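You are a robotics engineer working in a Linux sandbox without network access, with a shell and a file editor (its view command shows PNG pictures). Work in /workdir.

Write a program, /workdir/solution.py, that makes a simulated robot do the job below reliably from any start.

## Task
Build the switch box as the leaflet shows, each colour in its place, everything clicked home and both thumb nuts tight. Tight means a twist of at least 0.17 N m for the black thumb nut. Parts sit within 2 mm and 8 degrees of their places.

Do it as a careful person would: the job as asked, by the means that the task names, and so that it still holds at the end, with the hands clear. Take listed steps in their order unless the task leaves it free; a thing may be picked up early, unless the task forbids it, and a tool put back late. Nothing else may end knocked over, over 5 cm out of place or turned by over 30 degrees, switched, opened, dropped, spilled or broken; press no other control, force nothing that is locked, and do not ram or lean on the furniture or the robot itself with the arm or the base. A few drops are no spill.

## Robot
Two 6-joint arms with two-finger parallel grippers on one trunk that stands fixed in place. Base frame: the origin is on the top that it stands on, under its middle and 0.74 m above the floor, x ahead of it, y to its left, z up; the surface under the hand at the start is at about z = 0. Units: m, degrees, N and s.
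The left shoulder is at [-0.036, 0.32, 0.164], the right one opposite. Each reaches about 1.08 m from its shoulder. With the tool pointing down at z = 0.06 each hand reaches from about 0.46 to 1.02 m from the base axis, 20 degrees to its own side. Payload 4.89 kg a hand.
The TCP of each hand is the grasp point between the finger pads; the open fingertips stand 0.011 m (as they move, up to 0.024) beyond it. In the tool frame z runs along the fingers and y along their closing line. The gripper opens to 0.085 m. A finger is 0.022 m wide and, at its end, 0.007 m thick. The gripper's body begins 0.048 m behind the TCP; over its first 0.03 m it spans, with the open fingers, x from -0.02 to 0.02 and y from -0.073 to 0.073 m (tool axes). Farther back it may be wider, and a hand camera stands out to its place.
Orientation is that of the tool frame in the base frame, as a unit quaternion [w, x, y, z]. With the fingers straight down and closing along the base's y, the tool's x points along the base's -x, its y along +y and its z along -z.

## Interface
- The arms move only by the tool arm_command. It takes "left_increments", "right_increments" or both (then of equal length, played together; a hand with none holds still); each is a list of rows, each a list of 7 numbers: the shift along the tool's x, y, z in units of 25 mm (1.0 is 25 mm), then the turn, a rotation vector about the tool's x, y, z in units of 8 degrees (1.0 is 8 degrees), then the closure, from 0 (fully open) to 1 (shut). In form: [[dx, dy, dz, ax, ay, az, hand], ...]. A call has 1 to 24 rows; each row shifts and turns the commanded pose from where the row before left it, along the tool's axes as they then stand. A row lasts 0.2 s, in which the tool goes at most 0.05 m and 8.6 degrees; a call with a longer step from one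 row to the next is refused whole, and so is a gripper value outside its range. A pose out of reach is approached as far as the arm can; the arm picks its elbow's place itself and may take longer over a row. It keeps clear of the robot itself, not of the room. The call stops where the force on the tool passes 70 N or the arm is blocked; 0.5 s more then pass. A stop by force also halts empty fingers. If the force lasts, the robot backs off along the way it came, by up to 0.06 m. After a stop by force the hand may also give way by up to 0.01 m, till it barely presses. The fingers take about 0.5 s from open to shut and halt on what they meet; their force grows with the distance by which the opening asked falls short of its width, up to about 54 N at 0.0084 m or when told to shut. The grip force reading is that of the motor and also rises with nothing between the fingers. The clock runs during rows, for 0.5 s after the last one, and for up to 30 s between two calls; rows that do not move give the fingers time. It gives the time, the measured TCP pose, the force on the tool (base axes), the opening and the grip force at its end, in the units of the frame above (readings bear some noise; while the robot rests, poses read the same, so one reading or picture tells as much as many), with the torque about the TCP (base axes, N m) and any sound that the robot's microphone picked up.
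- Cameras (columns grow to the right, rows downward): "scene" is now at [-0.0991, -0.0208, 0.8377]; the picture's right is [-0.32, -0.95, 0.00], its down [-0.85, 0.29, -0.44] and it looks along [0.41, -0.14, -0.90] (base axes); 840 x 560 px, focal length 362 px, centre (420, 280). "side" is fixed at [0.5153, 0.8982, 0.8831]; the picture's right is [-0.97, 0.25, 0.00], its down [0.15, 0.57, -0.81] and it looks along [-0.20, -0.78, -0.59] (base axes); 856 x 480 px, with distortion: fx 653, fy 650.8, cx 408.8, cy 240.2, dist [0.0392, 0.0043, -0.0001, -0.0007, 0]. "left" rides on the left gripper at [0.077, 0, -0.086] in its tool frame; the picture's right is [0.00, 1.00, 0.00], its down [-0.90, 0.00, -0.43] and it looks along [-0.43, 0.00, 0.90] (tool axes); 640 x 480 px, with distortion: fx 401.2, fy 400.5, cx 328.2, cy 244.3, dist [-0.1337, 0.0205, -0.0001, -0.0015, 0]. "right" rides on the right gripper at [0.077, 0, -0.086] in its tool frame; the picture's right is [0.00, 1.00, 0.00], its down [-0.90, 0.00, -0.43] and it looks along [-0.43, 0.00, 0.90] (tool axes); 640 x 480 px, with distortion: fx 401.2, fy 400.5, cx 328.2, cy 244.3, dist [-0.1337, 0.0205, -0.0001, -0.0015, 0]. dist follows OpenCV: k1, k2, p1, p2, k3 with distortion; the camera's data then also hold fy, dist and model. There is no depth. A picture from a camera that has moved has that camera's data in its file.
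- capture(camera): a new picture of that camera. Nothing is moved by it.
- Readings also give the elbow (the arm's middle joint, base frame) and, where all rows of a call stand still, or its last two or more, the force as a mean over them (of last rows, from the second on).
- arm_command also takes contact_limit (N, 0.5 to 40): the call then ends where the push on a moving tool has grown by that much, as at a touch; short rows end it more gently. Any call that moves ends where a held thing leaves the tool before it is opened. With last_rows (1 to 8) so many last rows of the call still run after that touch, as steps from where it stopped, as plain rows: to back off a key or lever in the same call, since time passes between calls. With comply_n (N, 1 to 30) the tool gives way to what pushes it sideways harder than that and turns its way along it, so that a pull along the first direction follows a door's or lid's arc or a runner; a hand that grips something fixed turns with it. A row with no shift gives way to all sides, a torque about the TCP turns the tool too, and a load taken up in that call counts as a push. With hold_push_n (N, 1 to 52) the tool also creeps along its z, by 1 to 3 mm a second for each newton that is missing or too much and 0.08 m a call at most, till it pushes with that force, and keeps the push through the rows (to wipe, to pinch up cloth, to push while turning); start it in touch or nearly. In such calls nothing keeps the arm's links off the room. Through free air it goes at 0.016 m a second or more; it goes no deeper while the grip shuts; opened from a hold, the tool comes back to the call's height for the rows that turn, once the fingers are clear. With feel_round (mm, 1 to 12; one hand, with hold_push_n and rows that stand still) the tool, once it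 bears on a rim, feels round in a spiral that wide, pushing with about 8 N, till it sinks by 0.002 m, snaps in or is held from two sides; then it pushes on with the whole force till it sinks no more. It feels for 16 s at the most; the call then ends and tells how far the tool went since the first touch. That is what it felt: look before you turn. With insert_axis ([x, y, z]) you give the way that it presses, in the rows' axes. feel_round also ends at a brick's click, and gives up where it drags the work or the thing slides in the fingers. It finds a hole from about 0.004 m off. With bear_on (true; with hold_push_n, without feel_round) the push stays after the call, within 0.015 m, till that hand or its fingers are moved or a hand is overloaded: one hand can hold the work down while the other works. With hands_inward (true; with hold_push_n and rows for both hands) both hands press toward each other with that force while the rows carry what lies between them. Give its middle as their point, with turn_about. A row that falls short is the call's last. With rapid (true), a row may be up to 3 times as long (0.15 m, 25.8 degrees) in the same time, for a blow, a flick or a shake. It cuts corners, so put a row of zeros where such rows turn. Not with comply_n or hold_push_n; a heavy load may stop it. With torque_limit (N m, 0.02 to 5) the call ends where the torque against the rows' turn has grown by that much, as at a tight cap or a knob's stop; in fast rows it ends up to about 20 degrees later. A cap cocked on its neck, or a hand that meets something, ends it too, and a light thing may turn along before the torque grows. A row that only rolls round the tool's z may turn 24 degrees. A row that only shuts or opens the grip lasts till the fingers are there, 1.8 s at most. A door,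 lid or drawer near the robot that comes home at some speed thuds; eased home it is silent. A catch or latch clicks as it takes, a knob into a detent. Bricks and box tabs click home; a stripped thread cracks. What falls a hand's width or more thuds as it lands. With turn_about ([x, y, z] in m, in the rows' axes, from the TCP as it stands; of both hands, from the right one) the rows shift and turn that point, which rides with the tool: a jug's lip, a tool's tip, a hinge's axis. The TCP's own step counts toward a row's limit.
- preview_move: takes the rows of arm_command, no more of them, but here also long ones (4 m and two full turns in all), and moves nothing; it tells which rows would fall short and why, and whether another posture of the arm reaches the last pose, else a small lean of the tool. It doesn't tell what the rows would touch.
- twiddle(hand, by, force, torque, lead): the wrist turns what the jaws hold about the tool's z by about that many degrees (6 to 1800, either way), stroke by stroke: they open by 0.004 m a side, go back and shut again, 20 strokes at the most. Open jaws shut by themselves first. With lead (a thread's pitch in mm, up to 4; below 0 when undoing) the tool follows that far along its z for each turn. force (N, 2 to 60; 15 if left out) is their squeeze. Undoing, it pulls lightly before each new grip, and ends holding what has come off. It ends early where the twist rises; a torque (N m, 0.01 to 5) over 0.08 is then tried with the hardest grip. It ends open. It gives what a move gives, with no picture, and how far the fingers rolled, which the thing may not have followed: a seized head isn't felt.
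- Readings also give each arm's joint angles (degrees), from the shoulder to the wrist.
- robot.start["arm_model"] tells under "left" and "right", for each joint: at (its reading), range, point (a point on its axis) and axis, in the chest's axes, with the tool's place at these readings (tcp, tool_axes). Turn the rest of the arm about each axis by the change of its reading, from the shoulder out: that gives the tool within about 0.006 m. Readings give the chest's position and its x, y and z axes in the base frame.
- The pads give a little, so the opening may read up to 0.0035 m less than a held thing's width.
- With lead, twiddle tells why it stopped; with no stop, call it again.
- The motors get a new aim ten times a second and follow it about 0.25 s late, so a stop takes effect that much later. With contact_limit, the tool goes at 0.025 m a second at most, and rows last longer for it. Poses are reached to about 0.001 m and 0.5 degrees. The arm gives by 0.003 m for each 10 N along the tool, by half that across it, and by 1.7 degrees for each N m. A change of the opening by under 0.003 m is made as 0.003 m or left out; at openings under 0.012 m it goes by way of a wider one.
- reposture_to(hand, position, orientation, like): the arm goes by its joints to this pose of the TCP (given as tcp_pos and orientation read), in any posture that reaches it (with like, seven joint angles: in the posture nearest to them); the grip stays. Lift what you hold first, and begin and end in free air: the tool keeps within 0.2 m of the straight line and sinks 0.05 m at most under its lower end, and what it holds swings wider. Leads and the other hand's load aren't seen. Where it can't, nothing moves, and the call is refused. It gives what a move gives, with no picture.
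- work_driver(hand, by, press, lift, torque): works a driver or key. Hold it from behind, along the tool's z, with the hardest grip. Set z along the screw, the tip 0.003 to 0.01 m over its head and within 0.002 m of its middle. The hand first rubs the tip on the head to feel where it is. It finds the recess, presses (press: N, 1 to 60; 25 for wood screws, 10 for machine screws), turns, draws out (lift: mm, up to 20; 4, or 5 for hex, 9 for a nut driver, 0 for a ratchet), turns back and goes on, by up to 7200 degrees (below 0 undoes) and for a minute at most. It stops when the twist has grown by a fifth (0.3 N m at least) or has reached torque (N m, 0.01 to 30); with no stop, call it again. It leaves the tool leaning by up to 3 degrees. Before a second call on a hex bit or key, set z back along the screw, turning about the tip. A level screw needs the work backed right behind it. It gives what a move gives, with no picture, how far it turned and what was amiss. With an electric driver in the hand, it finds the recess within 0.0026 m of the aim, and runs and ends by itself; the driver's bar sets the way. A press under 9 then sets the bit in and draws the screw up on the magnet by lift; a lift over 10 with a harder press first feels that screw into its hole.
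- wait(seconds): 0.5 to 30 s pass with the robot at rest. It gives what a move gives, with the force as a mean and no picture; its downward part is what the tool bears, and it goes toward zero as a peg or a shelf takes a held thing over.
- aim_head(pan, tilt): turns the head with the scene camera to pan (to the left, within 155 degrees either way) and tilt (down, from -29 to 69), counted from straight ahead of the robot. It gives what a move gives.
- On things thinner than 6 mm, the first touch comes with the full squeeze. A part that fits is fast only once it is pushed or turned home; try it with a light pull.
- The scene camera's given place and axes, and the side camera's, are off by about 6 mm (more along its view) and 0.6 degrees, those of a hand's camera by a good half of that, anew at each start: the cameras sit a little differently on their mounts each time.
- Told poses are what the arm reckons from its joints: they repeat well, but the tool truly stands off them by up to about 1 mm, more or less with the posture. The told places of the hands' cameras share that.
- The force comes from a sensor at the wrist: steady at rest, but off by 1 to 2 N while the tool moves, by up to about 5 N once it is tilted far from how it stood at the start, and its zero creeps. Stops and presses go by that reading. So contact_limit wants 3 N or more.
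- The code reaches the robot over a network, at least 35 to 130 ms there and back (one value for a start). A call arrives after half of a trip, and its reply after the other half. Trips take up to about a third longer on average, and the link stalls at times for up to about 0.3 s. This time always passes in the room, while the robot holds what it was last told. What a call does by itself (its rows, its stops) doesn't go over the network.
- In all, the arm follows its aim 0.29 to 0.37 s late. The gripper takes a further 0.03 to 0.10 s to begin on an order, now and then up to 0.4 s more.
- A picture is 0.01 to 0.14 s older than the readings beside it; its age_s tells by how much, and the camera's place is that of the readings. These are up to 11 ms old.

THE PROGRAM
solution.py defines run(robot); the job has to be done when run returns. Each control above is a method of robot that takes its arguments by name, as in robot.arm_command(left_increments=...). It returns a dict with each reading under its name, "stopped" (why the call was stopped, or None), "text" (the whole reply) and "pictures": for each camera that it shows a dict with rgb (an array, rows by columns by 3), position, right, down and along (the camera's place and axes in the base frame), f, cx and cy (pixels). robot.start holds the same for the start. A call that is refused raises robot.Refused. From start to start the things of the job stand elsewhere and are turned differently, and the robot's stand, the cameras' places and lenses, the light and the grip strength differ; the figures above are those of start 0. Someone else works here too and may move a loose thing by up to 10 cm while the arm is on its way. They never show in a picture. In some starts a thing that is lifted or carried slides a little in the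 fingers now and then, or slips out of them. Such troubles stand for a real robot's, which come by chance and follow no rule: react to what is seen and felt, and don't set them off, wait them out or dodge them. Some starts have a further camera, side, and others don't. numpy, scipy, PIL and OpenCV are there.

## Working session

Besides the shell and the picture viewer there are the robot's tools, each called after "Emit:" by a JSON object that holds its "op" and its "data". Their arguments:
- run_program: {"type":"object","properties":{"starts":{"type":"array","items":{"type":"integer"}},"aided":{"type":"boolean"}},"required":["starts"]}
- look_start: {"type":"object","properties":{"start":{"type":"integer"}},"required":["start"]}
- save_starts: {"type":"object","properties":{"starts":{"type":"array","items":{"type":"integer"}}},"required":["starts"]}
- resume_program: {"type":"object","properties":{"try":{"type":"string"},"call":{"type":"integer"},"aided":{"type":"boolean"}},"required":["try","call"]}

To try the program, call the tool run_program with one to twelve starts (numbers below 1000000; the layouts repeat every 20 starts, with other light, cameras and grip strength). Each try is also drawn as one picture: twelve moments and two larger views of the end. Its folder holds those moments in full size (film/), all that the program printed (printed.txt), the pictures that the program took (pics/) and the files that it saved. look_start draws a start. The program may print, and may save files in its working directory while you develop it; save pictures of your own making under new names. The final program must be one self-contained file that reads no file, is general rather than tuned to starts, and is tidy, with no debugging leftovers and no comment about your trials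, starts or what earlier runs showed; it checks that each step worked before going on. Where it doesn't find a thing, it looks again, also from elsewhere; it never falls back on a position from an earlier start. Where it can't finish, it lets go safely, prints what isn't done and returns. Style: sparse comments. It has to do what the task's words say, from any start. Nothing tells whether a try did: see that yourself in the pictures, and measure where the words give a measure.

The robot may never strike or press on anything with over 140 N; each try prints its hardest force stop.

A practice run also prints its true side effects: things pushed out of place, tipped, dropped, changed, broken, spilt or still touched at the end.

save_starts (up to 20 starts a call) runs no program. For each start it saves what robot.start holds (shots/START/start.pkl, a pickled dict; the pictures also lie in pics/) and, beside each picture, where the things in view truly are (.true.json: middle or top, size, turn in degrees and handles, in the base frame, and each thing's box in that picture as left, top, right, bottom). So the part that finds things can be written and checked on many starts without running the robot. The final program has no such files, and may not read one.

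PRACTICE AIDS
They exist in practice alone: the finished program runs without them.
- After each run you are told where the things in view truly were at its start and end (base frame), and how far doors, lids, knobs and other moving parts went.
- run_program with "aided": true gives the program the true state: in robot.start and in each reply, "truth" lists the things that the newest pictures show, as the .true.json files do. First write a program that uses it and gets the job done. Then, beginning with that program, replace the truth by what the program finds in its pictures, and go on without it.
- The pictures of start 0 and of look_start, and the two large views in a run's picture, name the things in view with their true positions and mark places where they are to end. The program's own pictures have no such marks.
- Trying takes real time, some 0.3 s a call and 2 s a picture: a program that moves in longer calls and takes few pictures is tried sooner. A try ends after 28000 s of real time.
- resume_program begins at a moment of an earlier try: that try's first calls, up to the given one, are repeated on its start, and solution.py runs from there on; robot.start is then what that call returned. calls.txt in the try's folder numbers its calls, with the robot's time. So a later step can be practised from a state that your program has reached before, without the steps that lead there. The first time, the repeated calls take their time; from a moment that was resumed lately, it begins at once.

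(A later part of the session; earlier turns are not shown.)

```bash
cd /workdir; cat src/h_grasp.py
```

```text
# ---------------------------------------------------------------- choosing grips

# For setting each kind in: the closing line, the width there, the height of the fingertips on the thing, how far
# above its seat it meets the rim and how far above it the fingers have to let go (mm).
Fit = collections.namedtuple('Fit', 'across width tips entry stop')
FITS = {'fuse': Fit(X, 4.9, 6.8, 6.4, 0), 'relay': Fit(Y, 15, 12.5, 7.3, 0), 'cover': Fit(Y, 56, 36, 13.2, 0),
        'nut': Fit(Y, 24.7, 7, 10.8, 4), 'meter': Fit(Y, 28.9, -2.5, 17.3, 3.5), 'rocker': Fit(Y, 20.9, -4, 14, 5),
        'lamp': Fit(Y, 10.7, 3.2, 17.1, 0)}
Pick = collections.namedtuple('Pick', 'hand grip width opening')


def spins(thing, step=90):
    """The turns that leave a thing as it is."""
    return [frame(turn(Z, a)) for a in (range(0, 360, step) if thing.round else [0])]


def final_grips(thing, step=90):
    """Poses of a thing in the tool frame from which it can be set in."""
    way = FITS[thing.kind]
    tools = [frame(axes(k * way.across, -Z), (way.tips * MM + tip(way.width * MM)) * Z) for k in ((1,) if thing.round else (1, -1))]
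    return [inv(spin @ tool) for spin in spins(thing, step) for tool in tools]


def squared(thing, T, line):
    """The same pose of a round thing, with its y axis as near to the line as can be."""
    return frame(axes(line + 1e-6 * T[:3, 1], T[:3, 2]), T[:3, 3]) if thing.round else T


def centred(thing, grip):
    """A grip as flat pads force it: square to the closing line and in its middle."""
    grip = squared(thing, grip, Y)
    line = grip[:3, np.argmax(abs(grip[1, :3]))]
    R = expm(cross(line * np.sign(line[1]), Y)) @ grip[:3, :3]
    return frame(R, apply(grip, thing.shape.middle) * [1, 0, 1] - R @ thing.shape.middle)


def pinch(thing, R, tips):
    """Width and bearing area for pads with axes R whose ends lie at tips, all in the thing's frame."""
    k = np.argmax(abs(R[:, 1]))
    if k == 2:
        off = (thing.shape.middle - tips) @ R
        inside = np.minimum(0.011 - abs(off[:, 0]), -off[:, 2])
        return np.full(len(tips), thing.shape.size[2].round(4)), np.clip(inside, 0, 0.005) * 0.005
    boxes = thing.shape.boxes
    boxes = boxes[boxes.h.min(1) > 0.0006]
    pitch, low, high = thing.shape.radius / 40, thing.shape.points.min(0), thing.shape.points.max(0)
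    u, z = np.meshgrid(np.arange(low[1 - k], high[1 - k], pitch), np.arange(low[2], high[2], pitch))
    u, z = u.reshape(-1, 1), z.reshape(-1, 1)
    half = np.sqrt(np.maximum(boxes.h[:, k] ** 2 - thing.round * u ** 2, 0))
    thick = 2 * (half * (abs(u - boxes.c[:, 1 - k]) < boxes.h[:, 1 - k]) * (abs(z - boxes.c[:, 2]) < boxes.h[:, 2])).max(1)
    points = (u * np.eye(3)[1 - k] + z * Z)[thick > 0] @ R
    thick, tips = thick[thick > 0], tips @ R
    inside = np.minimum(0.011 - abs(points[:, 0] - tips[:, :1]), tips[:, 2:] - points[:, 2])
    width = (thick * (inside > -0.001)).max(1)
    return width.round(4), ((inside > 0.0003) & (thick > width[:, None] - 0.0003)).sum(1) * pitch ** 2


def room_between(thing, grips, width, final):
    """Room between the hands while one takes the thing from the other, for each grip of the giver."""
    span = FITS[thing.kind].width * MM
    taker = (gripper(span) + gripper(span + 0.01)).at([backed(inv(final), by) for by in (0, 0.03, 0.06)])
    return (gripper(width) + gripper(width + 0.01)).room(inv(grips), taker, 0.003)


class Planner(Bench):
    """Which hand takes a thing, how, and where the hands meet."""

    def reachable(self, hand, T, body, room):
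        """Whether the arm can come to T along the tool's axis, whatever the other arm has to do for it."""
        q = hand.linkage.inverse(np.array([T, backed(T, 0.05)]))
        return bool(np.isfinite(q).all() and self.arm_gap(hand, q, body, room).min() > -0.004
                    and any(self.mutual_gap(hand, q, body, still, gripper(0.05)).min() > -0.005 for still in PARKED[::4]))

    def seat_pose(self, hand, thing, grip):
        """The tool pose that brings a thing in this grip home, or None."""
        way, room = FITS[thing.kind], self.obstacles(thing)
        body = gripper(way.width * MM) + gripper(way.width * MM + 0.004)
        T = self.home(thing) @ np.array(spins(thing, 30 if thing.kind == 'nut' else 90)) @ inv(grip)
        gaps = (gripper(way.width * MM + 0.004)[:6] + body.grown(-0.003)).room(moved(T, (way.stop + 1) * MM * Z), room, 0.003)
        q = hand.linkage.inverse(T)
        costs = effort(q, hand.joints) + (thing.kind == 'nut') * 2 * abs(q[:, 5]) - 1e5 * gaps
        for k in np.argsort(costs)[:np.isfinite(costs).sum()]:
            if gaps[k] > -0.001 and all(self.reachable(hand, moved(T[k], up * Z), body, room) for up in (0, 0.04)):
                return T[k]
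        return None

    def suits(self, hand, thing):
        """Whether the thing can be set in as this hand holds it."""
        way, tool = FITS[thing.kind], inv(thing.grip)
        ends = apply(tool, [(k * 0.011, 0, tip(way.width * MM)) for k in (-1, 1)]) / MM
        return (slant(tool[:3, 2], -Z) < 15 and abs(hand.width / MM - way.width) < 3.6 and abs(tool[:3, 1] @ way.across) > 0.98
                and -5 < ends[:, 2].min() - way.tips < 3.5 and self.seat_pose(hand, thing, thing.grip) is not None)

    def choose(self, thing, grips, widths, scores):
        """Of these grips those that a hand can take where the thing lies, the best first."""
        room, scores = self.obstacles(thing), scores + 0.15 * self.setbacks * self.random.normal(size=len(scores))
        solid, T = room.widened(0.001) + TABLE, thing.T @ inv(grips)
        options = []
        for width in set(widths):
            which = np.flatnonzero(widths == width)
            for spare, bonus in ((0.025 if width > 0.05 else 0.011, 0), (0.005, -0.5)):
                body = gripper(width) + gripper(min(width + spare, 0.085))
                gaps = np.minimum(body.room(T[which], solid, 0.001), body.room(backed(T[which], 0.02), solid, 0.001))
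                near = body.room(T[which], room, 0.006)
                for hand in self.hands:
                    q = hand.linkage.inverse(T[which])
                    costs = effort(q, hand.joints) / 400 + 3 * np.maximum(0.35 - norm(T[which, :2, 3] - hand.linkage.base[:2]), 0)
                    options += [(scores[k] + bonus + 30 * n - cost, Pick(hand, grips[k], width, min(width + spare, 0.085)))
                                for k, gap, n, cost in zip(which, gaps, near, costs) if gap > 0.0002 and np.isfinite(cost)]
                which = which[gaps <= 0.0002]
                if not len(which):
                    break
        failed = collections.Counter()
        for _, pick in sorted(options, key=lambda option: -option[0]):
            key = pick.hand, pick.grip[:3, :3].round(2).tobytes()
            if failed[key] < 3 and self.reachable(pick.hand, thing.T @ inv(pick.grip), gripper(pick.opening), room):
                yield pick
            failed[key] += 1

    def side_grips(self, thing, tilt, lines=(X, Y)):
        """Grips from above for a thing as it lies, tilted so far about the closing line; with their widths and areas."""
        T = thing.T
        up, lowest = T[2, :3], thing.lowest
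        out = []
        for line, lean in itertools.product(lines, {tilt, -tilt}):
            if abs(line @ up) < 0.6:
                R = turn(line, lean) @ axes(cross(up, line), line)[:, [1, 2, 0]]
                R = R if R[:, 2] @ up < 0 else R * [-1, 1, -1]
                offsets = np.arange(-1, 1, 0.04) * (thing.shape.radius + 0.006)
                tips = thing.shape.middle + offsets[:, None] * R[:, 0]
                spare = apply(T, tips)[:, 2] - lowest - 0.0004 - abs(up @ R) @ (0.011, 0.0075 + thing.shape.size @ line / 2, 0)
                backs = np.array([0, 1, 2.5, 5, 8, 12, 16]) * MM * max(1, thing.shape.radius / 0.04)
                tips = (tips + (spare / -(up @ R[:, 2]) - backs[:, None])[..., None] * R[:, 2]).reshape(-1, 3)
                width, area = pinch(thing, R, tips)
                depth = tips @ R[:, 2] - (thing.shape.points @ R[:, 2]).min()
                good = (area > 7e-6) & (width < 0.07) & (depth < 0.036)
                tools = frame(R, tips[good] - tip(width[good])[:, None] * R[:, 2])
                out += [(inv(tools @ frame(turn(Z, roll))), width[good], area[good]) for roll in (0, 180)]
        return [np.concatenate(column) for column in zip(*out)] if out else (np.zeros((0, 4, 4)), np.zeros(0), np.zeros(0))

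    def plan(self, thing, steepest=30):
        """A pick that leads to the seat at once or by way of the other hand."""
        if thing.round:
            thing.T = squared(thing, thing.T, cross(Z, thing.T[:3, 2]))
        if thing.T[2, 2] > 0.75:
            depths = (0.0035, 0) if thing.kind in ('fuse', 'relay') else (0,)
            finals = np.array([moved(grip, -depth * Z) for grip in final_grips(thing, 15) for depth in depths])
            scores = -abs((thing.T @ inv(finals))[:, 2, 1]) - 200 * finals[:, 2, 3]
            for pick in self.choose(thing, finals, np.full(len(finals), FITS[thing.kind].width * MM), scores):
                if self.seat_pose(pick.hand, thing, pick.grip) is not None:
                    return pick
        for tilt in range(0, steepest + 1, 15) if thing is not self.cover else ():
            grips, widths, areas = self.side_grips(thing, tilt)
            gaps = np.full(len(grips), -1.0)
            for width, final in itertools.product(set(widths), final_grips(thing)):
                gaps[widths == width] = np.maximum(gaps[widths == width], room_between(thing, grips[widths == width], width, final))
            good = gaps > 0.0012
            for pick in itertools.islice(self.choose(thing, grips[good], widths[good], (np.log(areas) + 150 * gaps)[good]), 9):
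                if self.meeting(pick.hand, thing, pick.grip, pick.width):
                    return pick
        return None

    def any_pick(self, thing):
        """The best pick there is: failing a planned one, a firm one for moving the thing elsewhere."""
        if pick := self.plan(thing):
            return pick
        for lines, tilt in itertools.product([(X, Y), (Z,)][:1 + (thing.kind != 'rocker')], (0, 15, 30, 45)):
            grips, widths, areas = self.side_grips(thing, tilt, lines)
            for pick in self.choose(thing, grips, widths, np.log(areas) - 30 * abs(grips[:, 0] @ [*thing.shape.middle, 1])):
                return pick
        return None

    def meeting(self, giver, thing, grip, width, least=0.0011):
        """Where the other hand can take over: the giver's pose and the taker's grip, or None."""
        taker, room = giver.other, self.obstacles(thing)
        held, empty = gripper(width + 0.01), gripper(FITS[thing.kind].width * MM + 0.012)
        options = []
        for final in final_grips(thing):
            gap = room_between(thing, grip[None], width, final)[0]
            if gap > least and self.seat_pose(taker, thing, final) is not None:
                relative = grip @ inv(final)
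                toward = -giver.linkage.side * Y + self.random.normal(size=(2000, 3)) * [0.5, 0, 0.2]
                R = axes(self.random.normal(size=toward.shape), toward) @ axes(X + 0.37 * Y, Z - relative[:3, 2] + 1e-3 * Y).T
                places = self.random.uniform((0.18, -0.25, 0.09), (0.42, 0.25, 0.3), toward.shape)
                T = frame(R, places - R @ grip[:3, 3])
                mine, theirs, back = giver.linkage.inverse(T), taker.linkage.inverse(T @ relative), taker.linkage.inverse(backed(T @ relative, 0.06))
                costs = (effort(mine, giver.joints) + effort(back, taker.joints) + 0 * theirs[:, 0] + 1000 * places[:, 2] - 3e4 * gap
                         + 200 * np.maximum(T[:, 2, 2], (T @ relative)[:, 2, 2]) + 150 * over(self.chassis, places, 0.04))
                options += [(costs[k], T[k], final, mine[k], np.array([theirs[k], back[k]])) for k in np.flatnonzero(np.isfinite(costs))]
        options.sort(key=lambda option: option[0])
        for first in range(0, min(len(options), 480), 40):
            some = options[first:first + 40]
            for (_, T, final, mine, theirs), gap in zip(some, self.free(giver, np.array([option[3] for option in some]), held, room)):
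                if gap > 0 and self.free(taker, theirs, empty, room).min() > 0 and self.mutual_gap(taker, theirs, empty, mine, held, False).min() > 0:
                    return T, final
        return None

    def handy_at(self, thing, T):
        """Whether a thing could be picked straight from above if it lay at T."""
        before, thing.T = thing.T, T
        pick, thing.T = self.plan(thing, 0), before
        return pick is not None

    def resting_places(self, hand, thing):
        """Tool poses that stand the held thing on a clear spot of the mat, in one of its steady stances if that can be."""
        room, body = self.obstacles(), gripper(min(hand.width + 0.012, 0.085))
        spots = self.mat.points[ndimage.binary_erosion(self.mat.clear > 0.4, np.ones((9, 9)))]
        spots = spots[self.random.integers(len(spots), size=500)]
        spots = spots[np.argsort(norm(spots - (0.32, 0, 0)) - 4 * np.minimum(room.distance(spots) - thing.shape.radius, 0.05))[:20]]
        wrist = -thing.grip[2, :3]
        ups = [max((spin[:3, :3] @ stance[2] for spin in spins(thing, 10)), key=wrist.dot) for stance, _, _ in thing.stances] or [Z]
        for up in [up for up in ups if slant(up, wrist) < 55] + [thing.T[2, :3]]:
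            for x, y, _ in spots:
                stance = axes(X + 0.37 * Y + 0.2 * Z, up).T
                T = np.array([thing.resting(turn(Z, yaw) @ stance, x, y, 0) for yaw in range(0, 360, 30)]) @ inv(thing.grip)
                sunk = max(-body.room(T[0], TABLE)[0], 0)
                T = moved(T, sunk * Z)
                costs = effort(hand.linkage.inverse(T), hand.joints) + np.where(hand.body().room(T, room) > 0.008, 0, np.nan)
                if sunk < 0.004:
                    yield from itertools.islice((T[k] for k in np.argsort(costs)[:np.isfinite(costs).sum()] if self.reachable(hand, T[k], body, room)), 1)

    def shifts(self, thing, fixed, loose):
        """Where a thing might be slid to, the best way first; a push on its pins would jam it."""
        boxes, room = thing.shape.boxes, fixed + loose
        core = boxes[boxes.h.min(1) > 0.0009].grown(-0.0009)
        along = heading(min(self.stands(), key=lambda stand: norm(stand.centre - thing.centre)).T)
        shifts = np.array([length * turn(Z, along + a) @ X for length in (0.03, 0.06, 0.09) for a in range(0, 360, 15)])
        path = moved(thing.T, shifts * np.linspace(0.1, 1, 10)[:, None, None] + 0.001 * Z)
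        jam, shove = (np.maximum(-core.room(path, boxes).reshape(10, -1).min(0), 0) for boxes in (fixed, loose))
        ends = thing.centre + shifts
        space = np.minimum(room[room.c[:, 2] + room.reach()[:, 2] > thing.centre[2]].distance(ends), 0.06)
        jam += 0.002 * (unit(shifts) @ thing.T[:3, 2] > 0.6)
        costs = 0.3 * norm(shifts) - space + np.maximum(0.16 - norm(ends[:, :2]), 0) + 30 * jam + 5 * shove
        order = np.argsort(costs + 0.01 * min(thing.pushed, 2) * self.random.normal(size=len(costs)))
        handy = sorted(order[:6], key=lambda k: jam[k] > 0 or not self.handy_at(thing, moved(thing.T, shifts[k])))
        return shifts[[*handy, *order[6:]]]

    def pushes(self, thing):
        """Ways to slide a thing into the open with shut fingertips behind it: hand, pose and shift."""
        room, points, tips = self.obstacles(thing), apply(thing.T, thing.shape.points), gripper(0)[:4]
        fixed = self.obstacles(*[part for part in self.parts if not part.placed]) + MAST
        loose = self.clutter(thing, *self.stands(), *[part for part in self.parts if part.placed])
        own = thing.shape.boxes.at(thing.T)
        for shift in self.shifts(thing, fixed, loose):
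            way = unit(shift)
            rear = thing.centre - way * ((thing.centre - points) @ way).max()
            poses, costs = [], []
            for yaw, skew, tilt in itertools.product(range(0, 360, 90), (0, 15, -15), (0, 15, -15, 30, -30)):
                R = axes(cross(Z, way), Z) @ turn(Z, yaw + skew) @ DOWN @ turn(Y, tilt)
                for back, aside, sink in itertools.product((0.011, 0.016, 0.021), np.arange(-3, 4) * 0.003, (0.005, 0)):
                    spot = rear - back * way + aside * cross(Z, way)
                    spot[2] = max(thing.centre[2] - sink, points[:, 2].min() + 0.001) + 0.011 * abs(R[2, 0])
                    poses.append(frame(R, spot - tip(0) * R[:, 2]))
                    costs.append(abs(aside) - sink + 1e-4 * abs(skew) + 3e-4 * abs(tilt))
            T, costs = np.array(poses), np.array(costs)
            good = (tips.room(T, room + own, 0.003) > 0.0005) & (tips.room(moved(T, way * 0.024), own, 0.003) < -0.002)
            T, costs = T[good], costs[good]
            for share in np.linspace(0, 1, 7):
                gaps = gripper(0).room(moved(T, share * (shift + 0.01 * way)), fixed if share else room + own, 0.004)
                T, costs = T[gaps > 0.0005], (costs - gaps / 2)[gaps > 0.0005]
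            for k, hand in itertools.product(np.argsort(costs)[:12], self.hands):
                if all(self.reachable(hand, pose, gripper(0), room) for pose in (T[k], moved(T[k], shift))):
                    yield hand, T[k], shift
```

```bash
cd /workdir; cat src/i_job.py
```

```text
# ---------------------------------------------------------------- the job

# Offsets for trying an opening: along the box, across it, and a turn as the shift at the thing's end (mm).
PECKS = 0.45 * np.array([(0, 0, 0), (0, 0, 0), (1, 0, 0), (-1, 0, 0), (0, 1, 0), (0, -1, 0), (0, 0, 1.6), (0, 0, -1.6), (1, 1, 0), (-1, -1, 0),
                         (1, -1, 0), (-1, 1, 0), (2.1, 0, 0), (-2.1, 0, 0), (0, 2.1, 0), (0, -2.1, 0)])
# For pressing each kind home: the opening of the fingers and the height of the face that they bear on (mm).
PRESSES = {'fuse': (0, 12.2), 'relay': (0, 24.7), 'meter': (21, 3.5), 'rocker': (16.4, 2), 'lamp': (0, 11.5)}
TIGHT = 0.17
HELD = (2.5, 0.5, 2.5, 2.5, 6, 2)


class Assembler(Planner):
    """The steps of the leaflet."""

    def holder(self, thing):
        return next((hand for hand in self.hands if hand.load is thing), None)

    def in_opening(self, thing):
        off = (thing.T - self.home(thing))[:3, 3] / MM
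        return thing is not self.cover and norm(off[:2]) < 3 and off[2] < FITS[thing.kind].entry + 1 and thing.T[2, 2] > 0.95

    def gauge(self, hand, views, parents=None, slack=0.4, spread=HELD):
        """Measure how the load sits in the hand; the parents give the tool's pose for each view."""
        thing = hand.load
        parents = parents or [hand.pose] * len(views)
        sights = [(view, thing.shape, parent, view.screens + self.clutter()) for view, parent in zip(views, parents)]
        results = [fit(sights, thing.grip, np.multiply(spread, k), wide, np.array(slack)) for k, wide in ((0.4, 0), (1, 14), (2, 30))]
        merit, grip = max(((share * resemblance(sights, T) ** 0.5 * bias, T) for (T, share), bias in zip(results, (1, 0.97, 0.85))), key=lambda f: f[0])
        if merit > 0.15:
            thing.grip = squared(thing, grip, Y)
        return merit

    def pick_up(self, thing):
        """Look closely, look again from just above, and lift the thing, unless it stands in its opening."""
        if thing.T is None:
            self.search(thing)
        view, earlier = None, []
        for _ in range(14):
            if self.in_opening(thing):
                return None
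            pick = self.any_pick(thing)
            way = (pick.hand, thing.T @ inv(pick.grip)) if pick else next(self.pushes(thing), None)
            if way is None and view is None:
                view = self.sight(self.hands[int(thing.centre[1] < 0)], thing) or self.search(thing)
                continue
            if way is None:
                raise Trouble('no way to grip it')
            hand, T = way[:2]
            if view is None or view.hand is not hand:
                view = self.sight(hand, thing, [backed(T, 0.045), T], earlier) or self.search(thing)
                continue
            if pick is None:
                self.slide(thing, *way)
                earlier = []
            else:
                self.travel(hand, backed(T, 0.045), pick.opening, [T], 1)
                earlier = [hand.picture()]
                if self.confirm(thing, view, earlier[0]) and (pick := self.adjusted(thing, pick)):
                    return self.grasp(thing, pick)
            view = None
        raise Trouble('it could not be sighted')

    def slide(self, thing, hand, T, shift):
        """Push a thing along from behind; for a flat one the fingertips feel for the floor first."""
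        self.travel(hand, backed(T, 0.045), 0.0, [T, moved(T, shift)], 1)
        hand.settle(backed(T, 0.006), step=0.005, contact_limit=5)
        if hand.settle(moved(T, -0.003 * Z * (thing.kind == 'fuse')), step=0.001, contact_limit=3):
            hand.rise(0.0018)
        if hand.aim[2, 3] < T[2, 3] + 0.006:
            start = hand.aim
            hand.line(moved(start, shift + 0.01 * unit(shift)), 0.004, contact_limit=12)
            thing.T = moved(thing.T, (hand.aim - start)[:3, 3] * [1, 1, 0] - 0.01 * unit(shift))
            hand.line(moved(hand.aim, 0.003 * (Z - unit(shift))))
        hand.line(backed(hand.aim, 0.04))
        thing.pushed += 1

    def confirm(self, thing, first, last):
        """Check that a thing has stayed where it was, and fit it to both pictures."""
        clutter = self.clutter(thing, self.tray)
        if thing is not self.cover:
            self.discount(last)
        merit, T = refine([last], thing.shape, thing.T, FIXED if thing is self.cover else LEVEL, clutter)
        if merit < 0.2 or norm(apply(T, thing.shape.middle) - thing.centre) > 0.004:
            return False
        steady = refine([first, last], thing.shape, thing.T, (1.5, 1.5, 1, 1, 1, 3), clutter, 0.5)
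        loose = refine([first, last], thing.shape, thing.T, LOOSE, clutter, 0.5)
        if merit < 0.45 and thing is not self.cover:
            low, high = thing.centre[:2] - 0.03, thing.centre[:2] + 0.03
            rival, T = self.spot_parts([thing], [first, last], low, high, 0.001, aloft=True).get(thing, (0, None))
            if rival > 1.25 * max(steady[0], loose[0]):
                thing.T = T
                return False
        lowest = thing.lowest
        thing.T = loose[1] if loose[0] > 1.1 * steady[0] else steady[1]
        if thing.kind == 'meter' and reads_upright([first, last], thing.T) < 0:
            thing.T = thing.T @ frame(turn(Z, 180))
            return False
        sunk = thing.lowest - lowest
        thing.surface(last.eye)
        return abs(sunk) < 0.006

    def adjusted(self, thing, pick):
        """The same pick after a small change of the thing's pose, drawn back as far as the floor asks."""
        if thing.round:
            thing.T = squared(thing, thing.T, (pick.hand.pose @ pick.grip)[:3, 1])
        solid = self.obstacles(thing) + TABLE
        for back in (0, 0.0003, 0.0006, 0.001, 0.0015):
            T = backed(thing.T @ inv(pick.grip), back)
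            if (gripper(pick.width) + gripper(pick.opening)).room(T, solid)[0] > 0.0001:
                return pick._replace(grip=inv(T) @ thing.T)
        return None

    def grasp(self, thing, pick):
        """Grip and lift; the fingers feel for the floor beside a fuse that lies flat."""
        hand, T = pick.hand, thing.T @ inv(pick.grip)
        hand.settle(backed(T, 0.03))
        hand.line(backed(T, 0.006), 0.005, contact_limit=5)
        if thing.kind == 'fuse' and abs(thing.T[2, 0]) > 0.9:
            hand.settle(backed(T, 0.003), step=0.002, contact_limit=4)
            hand.settle(moved(T, -0.0045 * Z), step=0.001, contact_limit=3)
            lower = gripper(hand.width).at(hand.pose).corners()[..., 2].min() - thing.lowest
            thing.T = moved(thing.T, np.clip(lower, -0.002, 0.002) * Z)
        else:
            hand.settle(T, step=0.002, contact_limit=4)
        off = (hand.pose - T)[:3, 3]
        if max(norm(off[:2]), off[2]) < 0.003 and abs(hand.grip(0) - pick.width + 0.001) < 0.003:
            hand.take(thing, thing.T)
            thing.grip = centred(thing, thing.grip)
            self.lift(hand)
            return hand
        hand.grip(pick.opening)
        hand.line(backed(hand.aim, 0.05))
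        thing.misses.append(thing.T)
        raise Trouble('the grip missed')

    def lift(self, hand):
        """Raise the load; one that sticks in the foam is drawn out with a straight, growing pull."""
        hand.zero = hand.force
        if hand.rise(0.012, 0.004, contact_limit=8):
            for _ in range(5):
                hand.push(np.r_[-0.8 * (hand.force - hand.zero)[:2], -12])
                if hand.force[2] - hand.zero[2] > -4:
                    break
        hand.rise(0.04)

    def hand_over(self, giver, thing):
        """Pass the thing to the other hand in the grip that it is set in with; tells whether that can be done."""
        taker, width = giver.other, FITS[thing.kind].width * MM
        found = self.meeting(giver, thing, thing.grip, giver.width, 0.0)
        if not found:
            return False
        T, final = found
        self.travel(giver, T)
        self.travel(taker, backed(T @ thing.grip @ inv(final), 0.05), width + 0.012, rest=1, together=True)
        self.gauge(giver, [giver.picture(), taker.picture()], slack=[0.5, 2.5])
        seen = giver.pose @ thing.grip
        T = seen @ inv(final)
        if thing.round:
            T = squared(thing, seen, (taker.pose @ final)[:3, 1]) @ inv(final)
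        back = np.clip(0.001 - room_between(thing, thing.grip[None], giver.width, inv(T) @ seen)[0], 0, 1)
        if back > 0.0025 or angle(T[:3, :3], taker.pose[:3, :3]) > 25:
            return False
        T = backed(T, back)
        taker.settle(backed(T, 0.02))
        taker.settle(T, step=0.003, contact_limit=4)
        if norm(taker.pose[:3, 3] - T[:3, 3]) > 0.0025 or abs(taker.grip(0) - width + 0.001) > 0.003:
            taker.grip(width + 0.012)
            taker.line(backed(taker.aim, 0.05))
            raise Trouble('the other hand missed it')
        taker.take(thing, seen)
        thing.grip = centred(thing, thing.grip)
        giver.grip(giver.width + 0.012)
        taker.line(backed(taker.aim, 0.06), 0.02)
        return True

    def put_down(self, hand):
        thing = hand.load
        places = list(itertools.islice(self.resting_places(hand, thing), 8))
        if not places:
            raise Trouble('no room to put it down')
        T = next((T for T in places if self.handy_at(thing, T @ thing.grip)), places[0])
        self.travel(hand, moved(T, 0.045 * Z), then=[T])
        hand.line(moved(T, 0.01 * Z))
        hand.line(moved(T, -0.001 * Z), 0.002, contact_limit=3)
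        self.let_go(hand, 0.012, 0.05)

    def let_go(self, hand, wider, back):
        hand.leave()
        hand.grip(min(hand.width + wider, 0.085))
        hand.line(backed(hand.aim, back))

    def fetch(self, thing):
        """Get the thing into a hand that can set it in; returns that hand, or None if it stands in its opening."""
        for _ in range(6):
            hand = self.holder(thing) or self.pick_up(thing)
            if hand is None:
                return None
            self.gauge(hand, [hand.picture()])
            if self.suits(hand, thing):
                return hand
            if abs(hand.width - hand.span) > 0.0035 or not self.hand_over(hand, thing):
                self.put_down(hand)
        raise Trouble('no grip for setting it in')

    def seat_or_trouble(self, hand, thing):
        T = self.seat_pose(hand, thing, thing.grip) if self.suits(hand, thing) else None
        if T is None:
            raise Trouble('it sits badly in the hand')
        return T

    def side_view(self, hand, thing, T, eye):
        """The other hand's picture of the held thing over its seat, across the line of sight from the eye."""
        points = np.r_[apply(hand.pose @ thing.grip, thing.shape.boxes.corners().reshape(-1, 3)), self.home(thing)[:3, 3] + 0.01 * RING]
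        ways = unit(unit(self.random.normal(size=(2500, 3)) * [1, 1, 0]) + self.random.uniform(0.3, 1.2, (2500, 1)) * Z)
        costs = 2 * abs(slant(ways, unit(eye - points.mean(0))) - 85) + 120 * ways[:, 2]
        for distance in np.array([0.19, 0.24, 0.3]) + 0.7 * thing.shape.radius:
            if view := self.look(hand.other, points, distance, ways, costs, 0.085, beside=[hand.aim, T, moved(T, 0.06 * Z)]):
                return view
        return None

    def first_view(self, hand, thing, T):
        """A picture of the held thing and the box; the cover blocks its own hand's sight."""
        return (thing is self.cover and self.side_view(hand, thing, T, hand.eye)) or hand.picture()

    def sight_in(self, hand, thing, T):
        """Measure the held thing against the box from two sides; returns the tool pose that brings it home."""
        first = self.first_view(hand, thing, T) if thing is self.cover else None
        second = self.side_view(hand, thing, T, first.eye if first else hand.eye)
        views = [view for view in (first or hand.picture(), second) if view]
        bases = [self.register(view) for view in views]
        if bases[0][1] < 0.4:
            self.track(views[0])
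            raise Trouble('the box is not clear to see')
        views, bases = zip(*[(view, base) for view, (base, share) in zip(views, bases) if share > 0.4])
        self.set_base(bases[0])
        spread = HELD if views[0].hand is hand else (3, 3, 3, 1, 2, 1)
        self.gauge(hand, views, [base @ inv(bases[0]) @ hand.pose for base in bases], 0.2, spread)
        return self.seat_or_trouble(hand, thing)

    def left_to_go(self, hand, T):
        return (hand.pose[2, 3] - T[2, 3]) / MM

    def enter(self, hand, thing, T):
        """Lower the thing past the rim of its opening, trying close by if it stands on it; tells whether it went in."""
        rim, home = FITS[thing.kind].entry, self.home(thing)
        for dx, dy, spin in PECKS * MM:
            hand.settle(home @ flat(dx, dy, np.degrees(spin / thing.shape.radius), (rim + 1.5) * MM) @ inv(home) @ T)
            hand.zero = hand.force
            hand.rise(-5.5 * MM, 0.001, contact_limit=3.5)
            if self.left_to_go(hand, T) < rim - 2.2 or thing.kind in ('fuse', 'relay') and self.yields(hand):
                return True
            self.ease(hand)
            hand.rise(0.003)
        return False

    def yields(self, hand):
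        """Whether the held thing sinks under a moderate push, as it does into spring contacts but not on a rim."""
        hand.push(6 * Z)
        height = hand.pose[2, 3]
        hand.push(10 * Z)
        return height - hand.pose[2, 3] > 0.0005

    def bear_down(self, hand, most, lowest, sways=0):
        """Push straight down until something snaps or the tool is that low, swaying once the push is hard; returns the last push and height."""
        sides = list(4 * RING[np.arange(sways) * 5 % 12])
        for _ in range(18 + sways):
            force, way = hand.force - hand.zero, hand.pose[2, 3] - lowest
            if self.snapped or way < 0.0002 or force[2] > most - 2 and not sides:
                break
            if force[2] < 4:
                hand.rise(-min(0.004, way + 0.0002), 0.002)
            elif force[2] > 42 and sides:
                hand.push(np.r_[0.8 * (sides.pop() - force)[:2], min(3, most - force[2])])
            else:
                hand.push(np.r_[-0.7 * force[:2], min(10, most - force[2])])
        reached = hand.force[2] - hand.zero[2], hand.pose[2, 3]
        self.ease(hand)
        return reached

    def shuffle_down(self, hand, T):
        """Bed the cover; where it hangs on a stud, it is slid to and fro till it drops. Tells whether it is down."""
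        for way in (X, Y, X, None):
            left = (self.bear_down(hand, 18, T[2, 3] - 0.003)[1] - T[2, 3]) / MM
            if left < 0.7 or way is None:
                return left < 1.2 + 0.3 * self.setbacks
            hand.push(5 * Z)
            hand.follow([moved(hand.aim, 0.003 * np.sin(a) * self.chassis.T[:3, :3] @ way) for a in np.linspace(0, 4 * np.pi, 24)])

    def ease(self, hand):
        hand.line(hand.pose)

    def insert(self, hand, thing):
        """Bring the held thing into its opening, push it as far as the fingers can go with it, and let go."""
        way, self.snapped = FITS[thing.kind], False
        T = self.seat_or_trouble(hand, thing)
        high = moved(T, (STUD * MM + 0.012 - apply(self.home(thing), thing.shape.points)[:, 2].min()) * Z)
        self.travel(hand, high, then=[T], rest=1)
        self.track(view := self.first_view(hand, thing, T))
        self.gauge(hand, [view if view.hand is hand else hand.picture()])
        T = self.seat_or_trouble(hand, thing)
        if angle(T[:3, :3], hand.pose[:3, :3]) > 10 or norm((T - high)[:2, 3]) > 0.003:
            self.travel(hand, moved(T, (high - T)[2, 3] * Z), then=[T])
        for _ in range(2):
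            hand.line(moved(T, (way.entry + (21 if thing is self.cover else 9)) * MM * Z), 0.005, 1, contact_limit=6)
            T = self.sight_in(hand, thing, T)
            for up in (7, 4):
                hand.settle(moved(T, (way.entry + up) * MM * Z), step=0.01, contact_limit=5)
            if self.enter(hand, thing, T):
                break
        else:
            hand.rise(0.05)
            raise Trouble('it does not go in')
        if thing.kind == 'nut':
            hand.rise((way.stop - 1 - self.left_to_go(hand, T)) * MM, 0.002, contact_limit=6)
        elif thing is not self.cover:
            self.bear_down(hand, 32, T[2, 3] + (way.stop or -1.5) * MM)
        elif not self.shuffle_down(hand, T):
            hand.rise(0.09)
            raise Trouble('it does not go down')
        hand.leave()
        hand.grip(hand.width + (0.0045 if thing.kind == 'fuse' else 0.008))

    def come_over(self, thing):
        """Bring an empty hand above a thing that stands in its opening; returns that hand."""
        for hand, grip in itertools.product(self.hands[::-1 if self.setbacks % 2 else 1], final_grips(thing)):
            if (T := self.seat_pose(hand, thing, grip)) is not None:
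                self.travel(hand, moved(T, 0.045 * Z), FITS[thing.kind].width * MM + 0.01, [T], 1)
                self.track(hand.picture())
                thing.T = moved(self.home(thing), FITS[thing.kind].entry * MM * Z)
                return hand
        raise Trouble('out of reach')

    def press(self, hand, thing):
        """Press a thing that stands in its opening with the fingertips; tells whether it is home."""
        opening, top = PRESSES[thing.kind]
        home, room = self.home(thing), self.obstacles(thing)
        above = max(thing.T[2, 3] - home[2, 3], 0.002) + 0.004
        poses = [frame(turn(Z, roll) @ axes(hand.pose[:3, 1], -Z), home[:3, 3] + (top * MM + tip(opening * MM)) * Z) for roll in (0, 90, -90)]
        T = next((T for T in poses[1:] if thing.kind == 'fuse' and self.reachable(hand, T, gripper(0), room)), poses[0])
        hand.rise(T[2, 3] + above - hand.pose[2, 3], 0.01, contact_limit=6 if hand.pose[2, 3] > T[2, 3] + above else 40)
        hand.grip(opening * MM)
        if T is not poses[0]:
            self.make_room(hand, hand.linkage.inverse(np.array(between(hand.aim, T)), 0), hand.body())
            hand.line(moved(T, (above + 0.002) * Z), rest=1)
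        hand.settle(moved(T, above * Z))
        hand.zero = hand.force
        force, height = self.bear_down(hand, 60, T[2, 3] - 0.003, 8)
        left = (height - T[2, 3]) / MM
        thing.entered = self.snapped or force > 20 and left < FITS[thing.kind].entry - 1
        return self.snapped or thing.entered and self.setbacks > 1 and left < 0.8

    def over_stud(self, hand, nut):
        """Set the open fingers round the nut, upright and in line with its stud; returns its height above the cover (mm)."""
        view = hand.picture()
        T, share = self.register(view)
        if share > 0.4:
            self.set_base(T)
        home = self.home(nut)
        hand.settle(frame(axes(hand.pose[:3, 1], -Z), home[:3, 3] + (0.0065 + tip(FITS['nut'].width * MM)) * Z), step=0.01, contact_limit=6)
        fits = [fit([(view, NUT, np.eye(4), view.screens)], moved(home, up * MM * Z), (0.15, 0.15, 2, 0.2, 0.2, 0.1), 6) for up in (0.5, 2.5, 4.5)]
        return (max(fits, key=lambda f: f[1])[0] - home)[2, 3] / MM

    def twiddle(self, hand, nut, by):
        """Turn the nut stroke by stroke; tells whether it met resistance."""
        stopped = self.call('twiddle', hand=hand.name, by=by, force=15, lead=np.copysign(0.8, by), torque=0.08)
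        hand.aim, hand.opening = hand.pose, hand.width
        if hand.width < 0.02:
            nut.entered = False
            raise Trouble('it is not on its stud')
        return stopped

    def tighten(self, hand):
        """One stroke in small steps, with the full grip and a push that keeps the box still; returns the twist reached."""
        start, hand.zero, zero = hand.aim, hand.force, hand.read('moment')[2]
        hand.grip(0)
        twists, reached = [0.0] * 4, 0.0
        for step in range(16):
            if step % 2 == 0:
                hand.push(np.clip(0.9 * (10 * Z - hand.force + hand.zero), -3, 9))
            hand.line(hand.aim @ frame(turn(Z, 3)))
            twists.append(hand.read('moment')[2] - zero)
            reached = max(reached, np.mean(twists[-4:]))
            if reached > 1.9 * TIGHT:
                break
        self.ease(hand)
        hand.grip(hand.width + 0.01)
        hand.line(start)
        return reached

    def screw_down(self, hand, nut):
        """Run the nut down its stud and tighten it; one that stops short of the cover is backed off and started again."""
        self.make_room(hand, hand.linkage.inverse(hand.pose @ np.array([frame(turn(Z, a)) for a in range(-90, 120, 30)])), hand.body())
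        for _ in range(7):
            self.over_stud(hand, nut)
            if not self.twiddle(hand, nut, 900):
                continue
            if self.over_stud(hand, nut) > 2 + self.setbacks / 2:
                self.twiddle(hand, nut, -360)
            elif self.tighten(hand) > 1.5 * TIGHT:
                return True
        nut.entered = self.setbacks % 2 == 0
        return False

    def set_in(self, thing):
        if thing.placed:
            return
        if not thing.entered and (hand := self.fetch(thing)):
            self.insert(hand, thing)
        else:
            hand = self.come_over(thing)
        thing.entered = True
        home = self.screw_down(hand, thing) if thing.kind == 'nut' else thing is self.cover or self.snapped or self.press(hand, thing)
        if home:
            thing.placed, thing.T, self.snapped = True, self.home(thing), False
        hand.settle(moved(hand.pose, 0.055 * Z), rest=1)
        if not home:
            raise Trouble('it is not home')

    def recover(self, thing):
        """Get clear after a setback and make sure where things are."""
        for hand in self.hands:
            self.draw_back(hand)
        hand = self.holder(thing)
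        if hand and self.setbacks % 2 == 0:
            self.put_down(hand)
        if self.setbacks % 4 == 0:
            self.take_stock(thorough=True)
        elif not hand and thing.T is not None and not thing.entered:
            drop = thing.lowest - floor([t for t in self.stands() if t is not thing], thing.centre)
            thing.T = moved(thing.T, -max(drop, 0) * Z * (not self.in_opening(thing)))
            self.search(thing)

    def persist(self, name, step, recover):
        """Try a step until it works; tells whether it did."""
        for self.setbacks in range(14):
            try:
                if self.setbacks:
                    recover()
                step()
                return True
            except (Trouble, ValueError, IndexError) as trouble:
                print(f'{name}: {trouble}')
        return False

    def begin(self):
        for hand in self.hands:
            x, _, z = hand.aim[:3, 3]
            hand.rise(max(0.33 - z, 0))
            hand.line(moved(hand.aim, min(0.52 - x, 0) * X))
        self.take_stock()

    def finish(self):
        for hand in self.hands:
            if hand.load:
                self.put_down(hand)
        self.park()

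    def build(self):
        steps = [*self.parts[:5], self.cover, *self.parts[5:]]
        if self.chassis.T is not None or self.persist('survey', self.begin, self.park):
            for thing in steps:
                if not self.persist(thing.name, lambda: self.set_in(thing), lambda: self.recover(thing)):
                    break
        self.persist('clearing away', self.finish, self.park)
        left = [thing.name for thing in steps if not thing.placed]
        print('Not done: ' + ', '.join(left) if left else 'The switch box is built.')


def run(robot):
    Assembler(robot).build()
```

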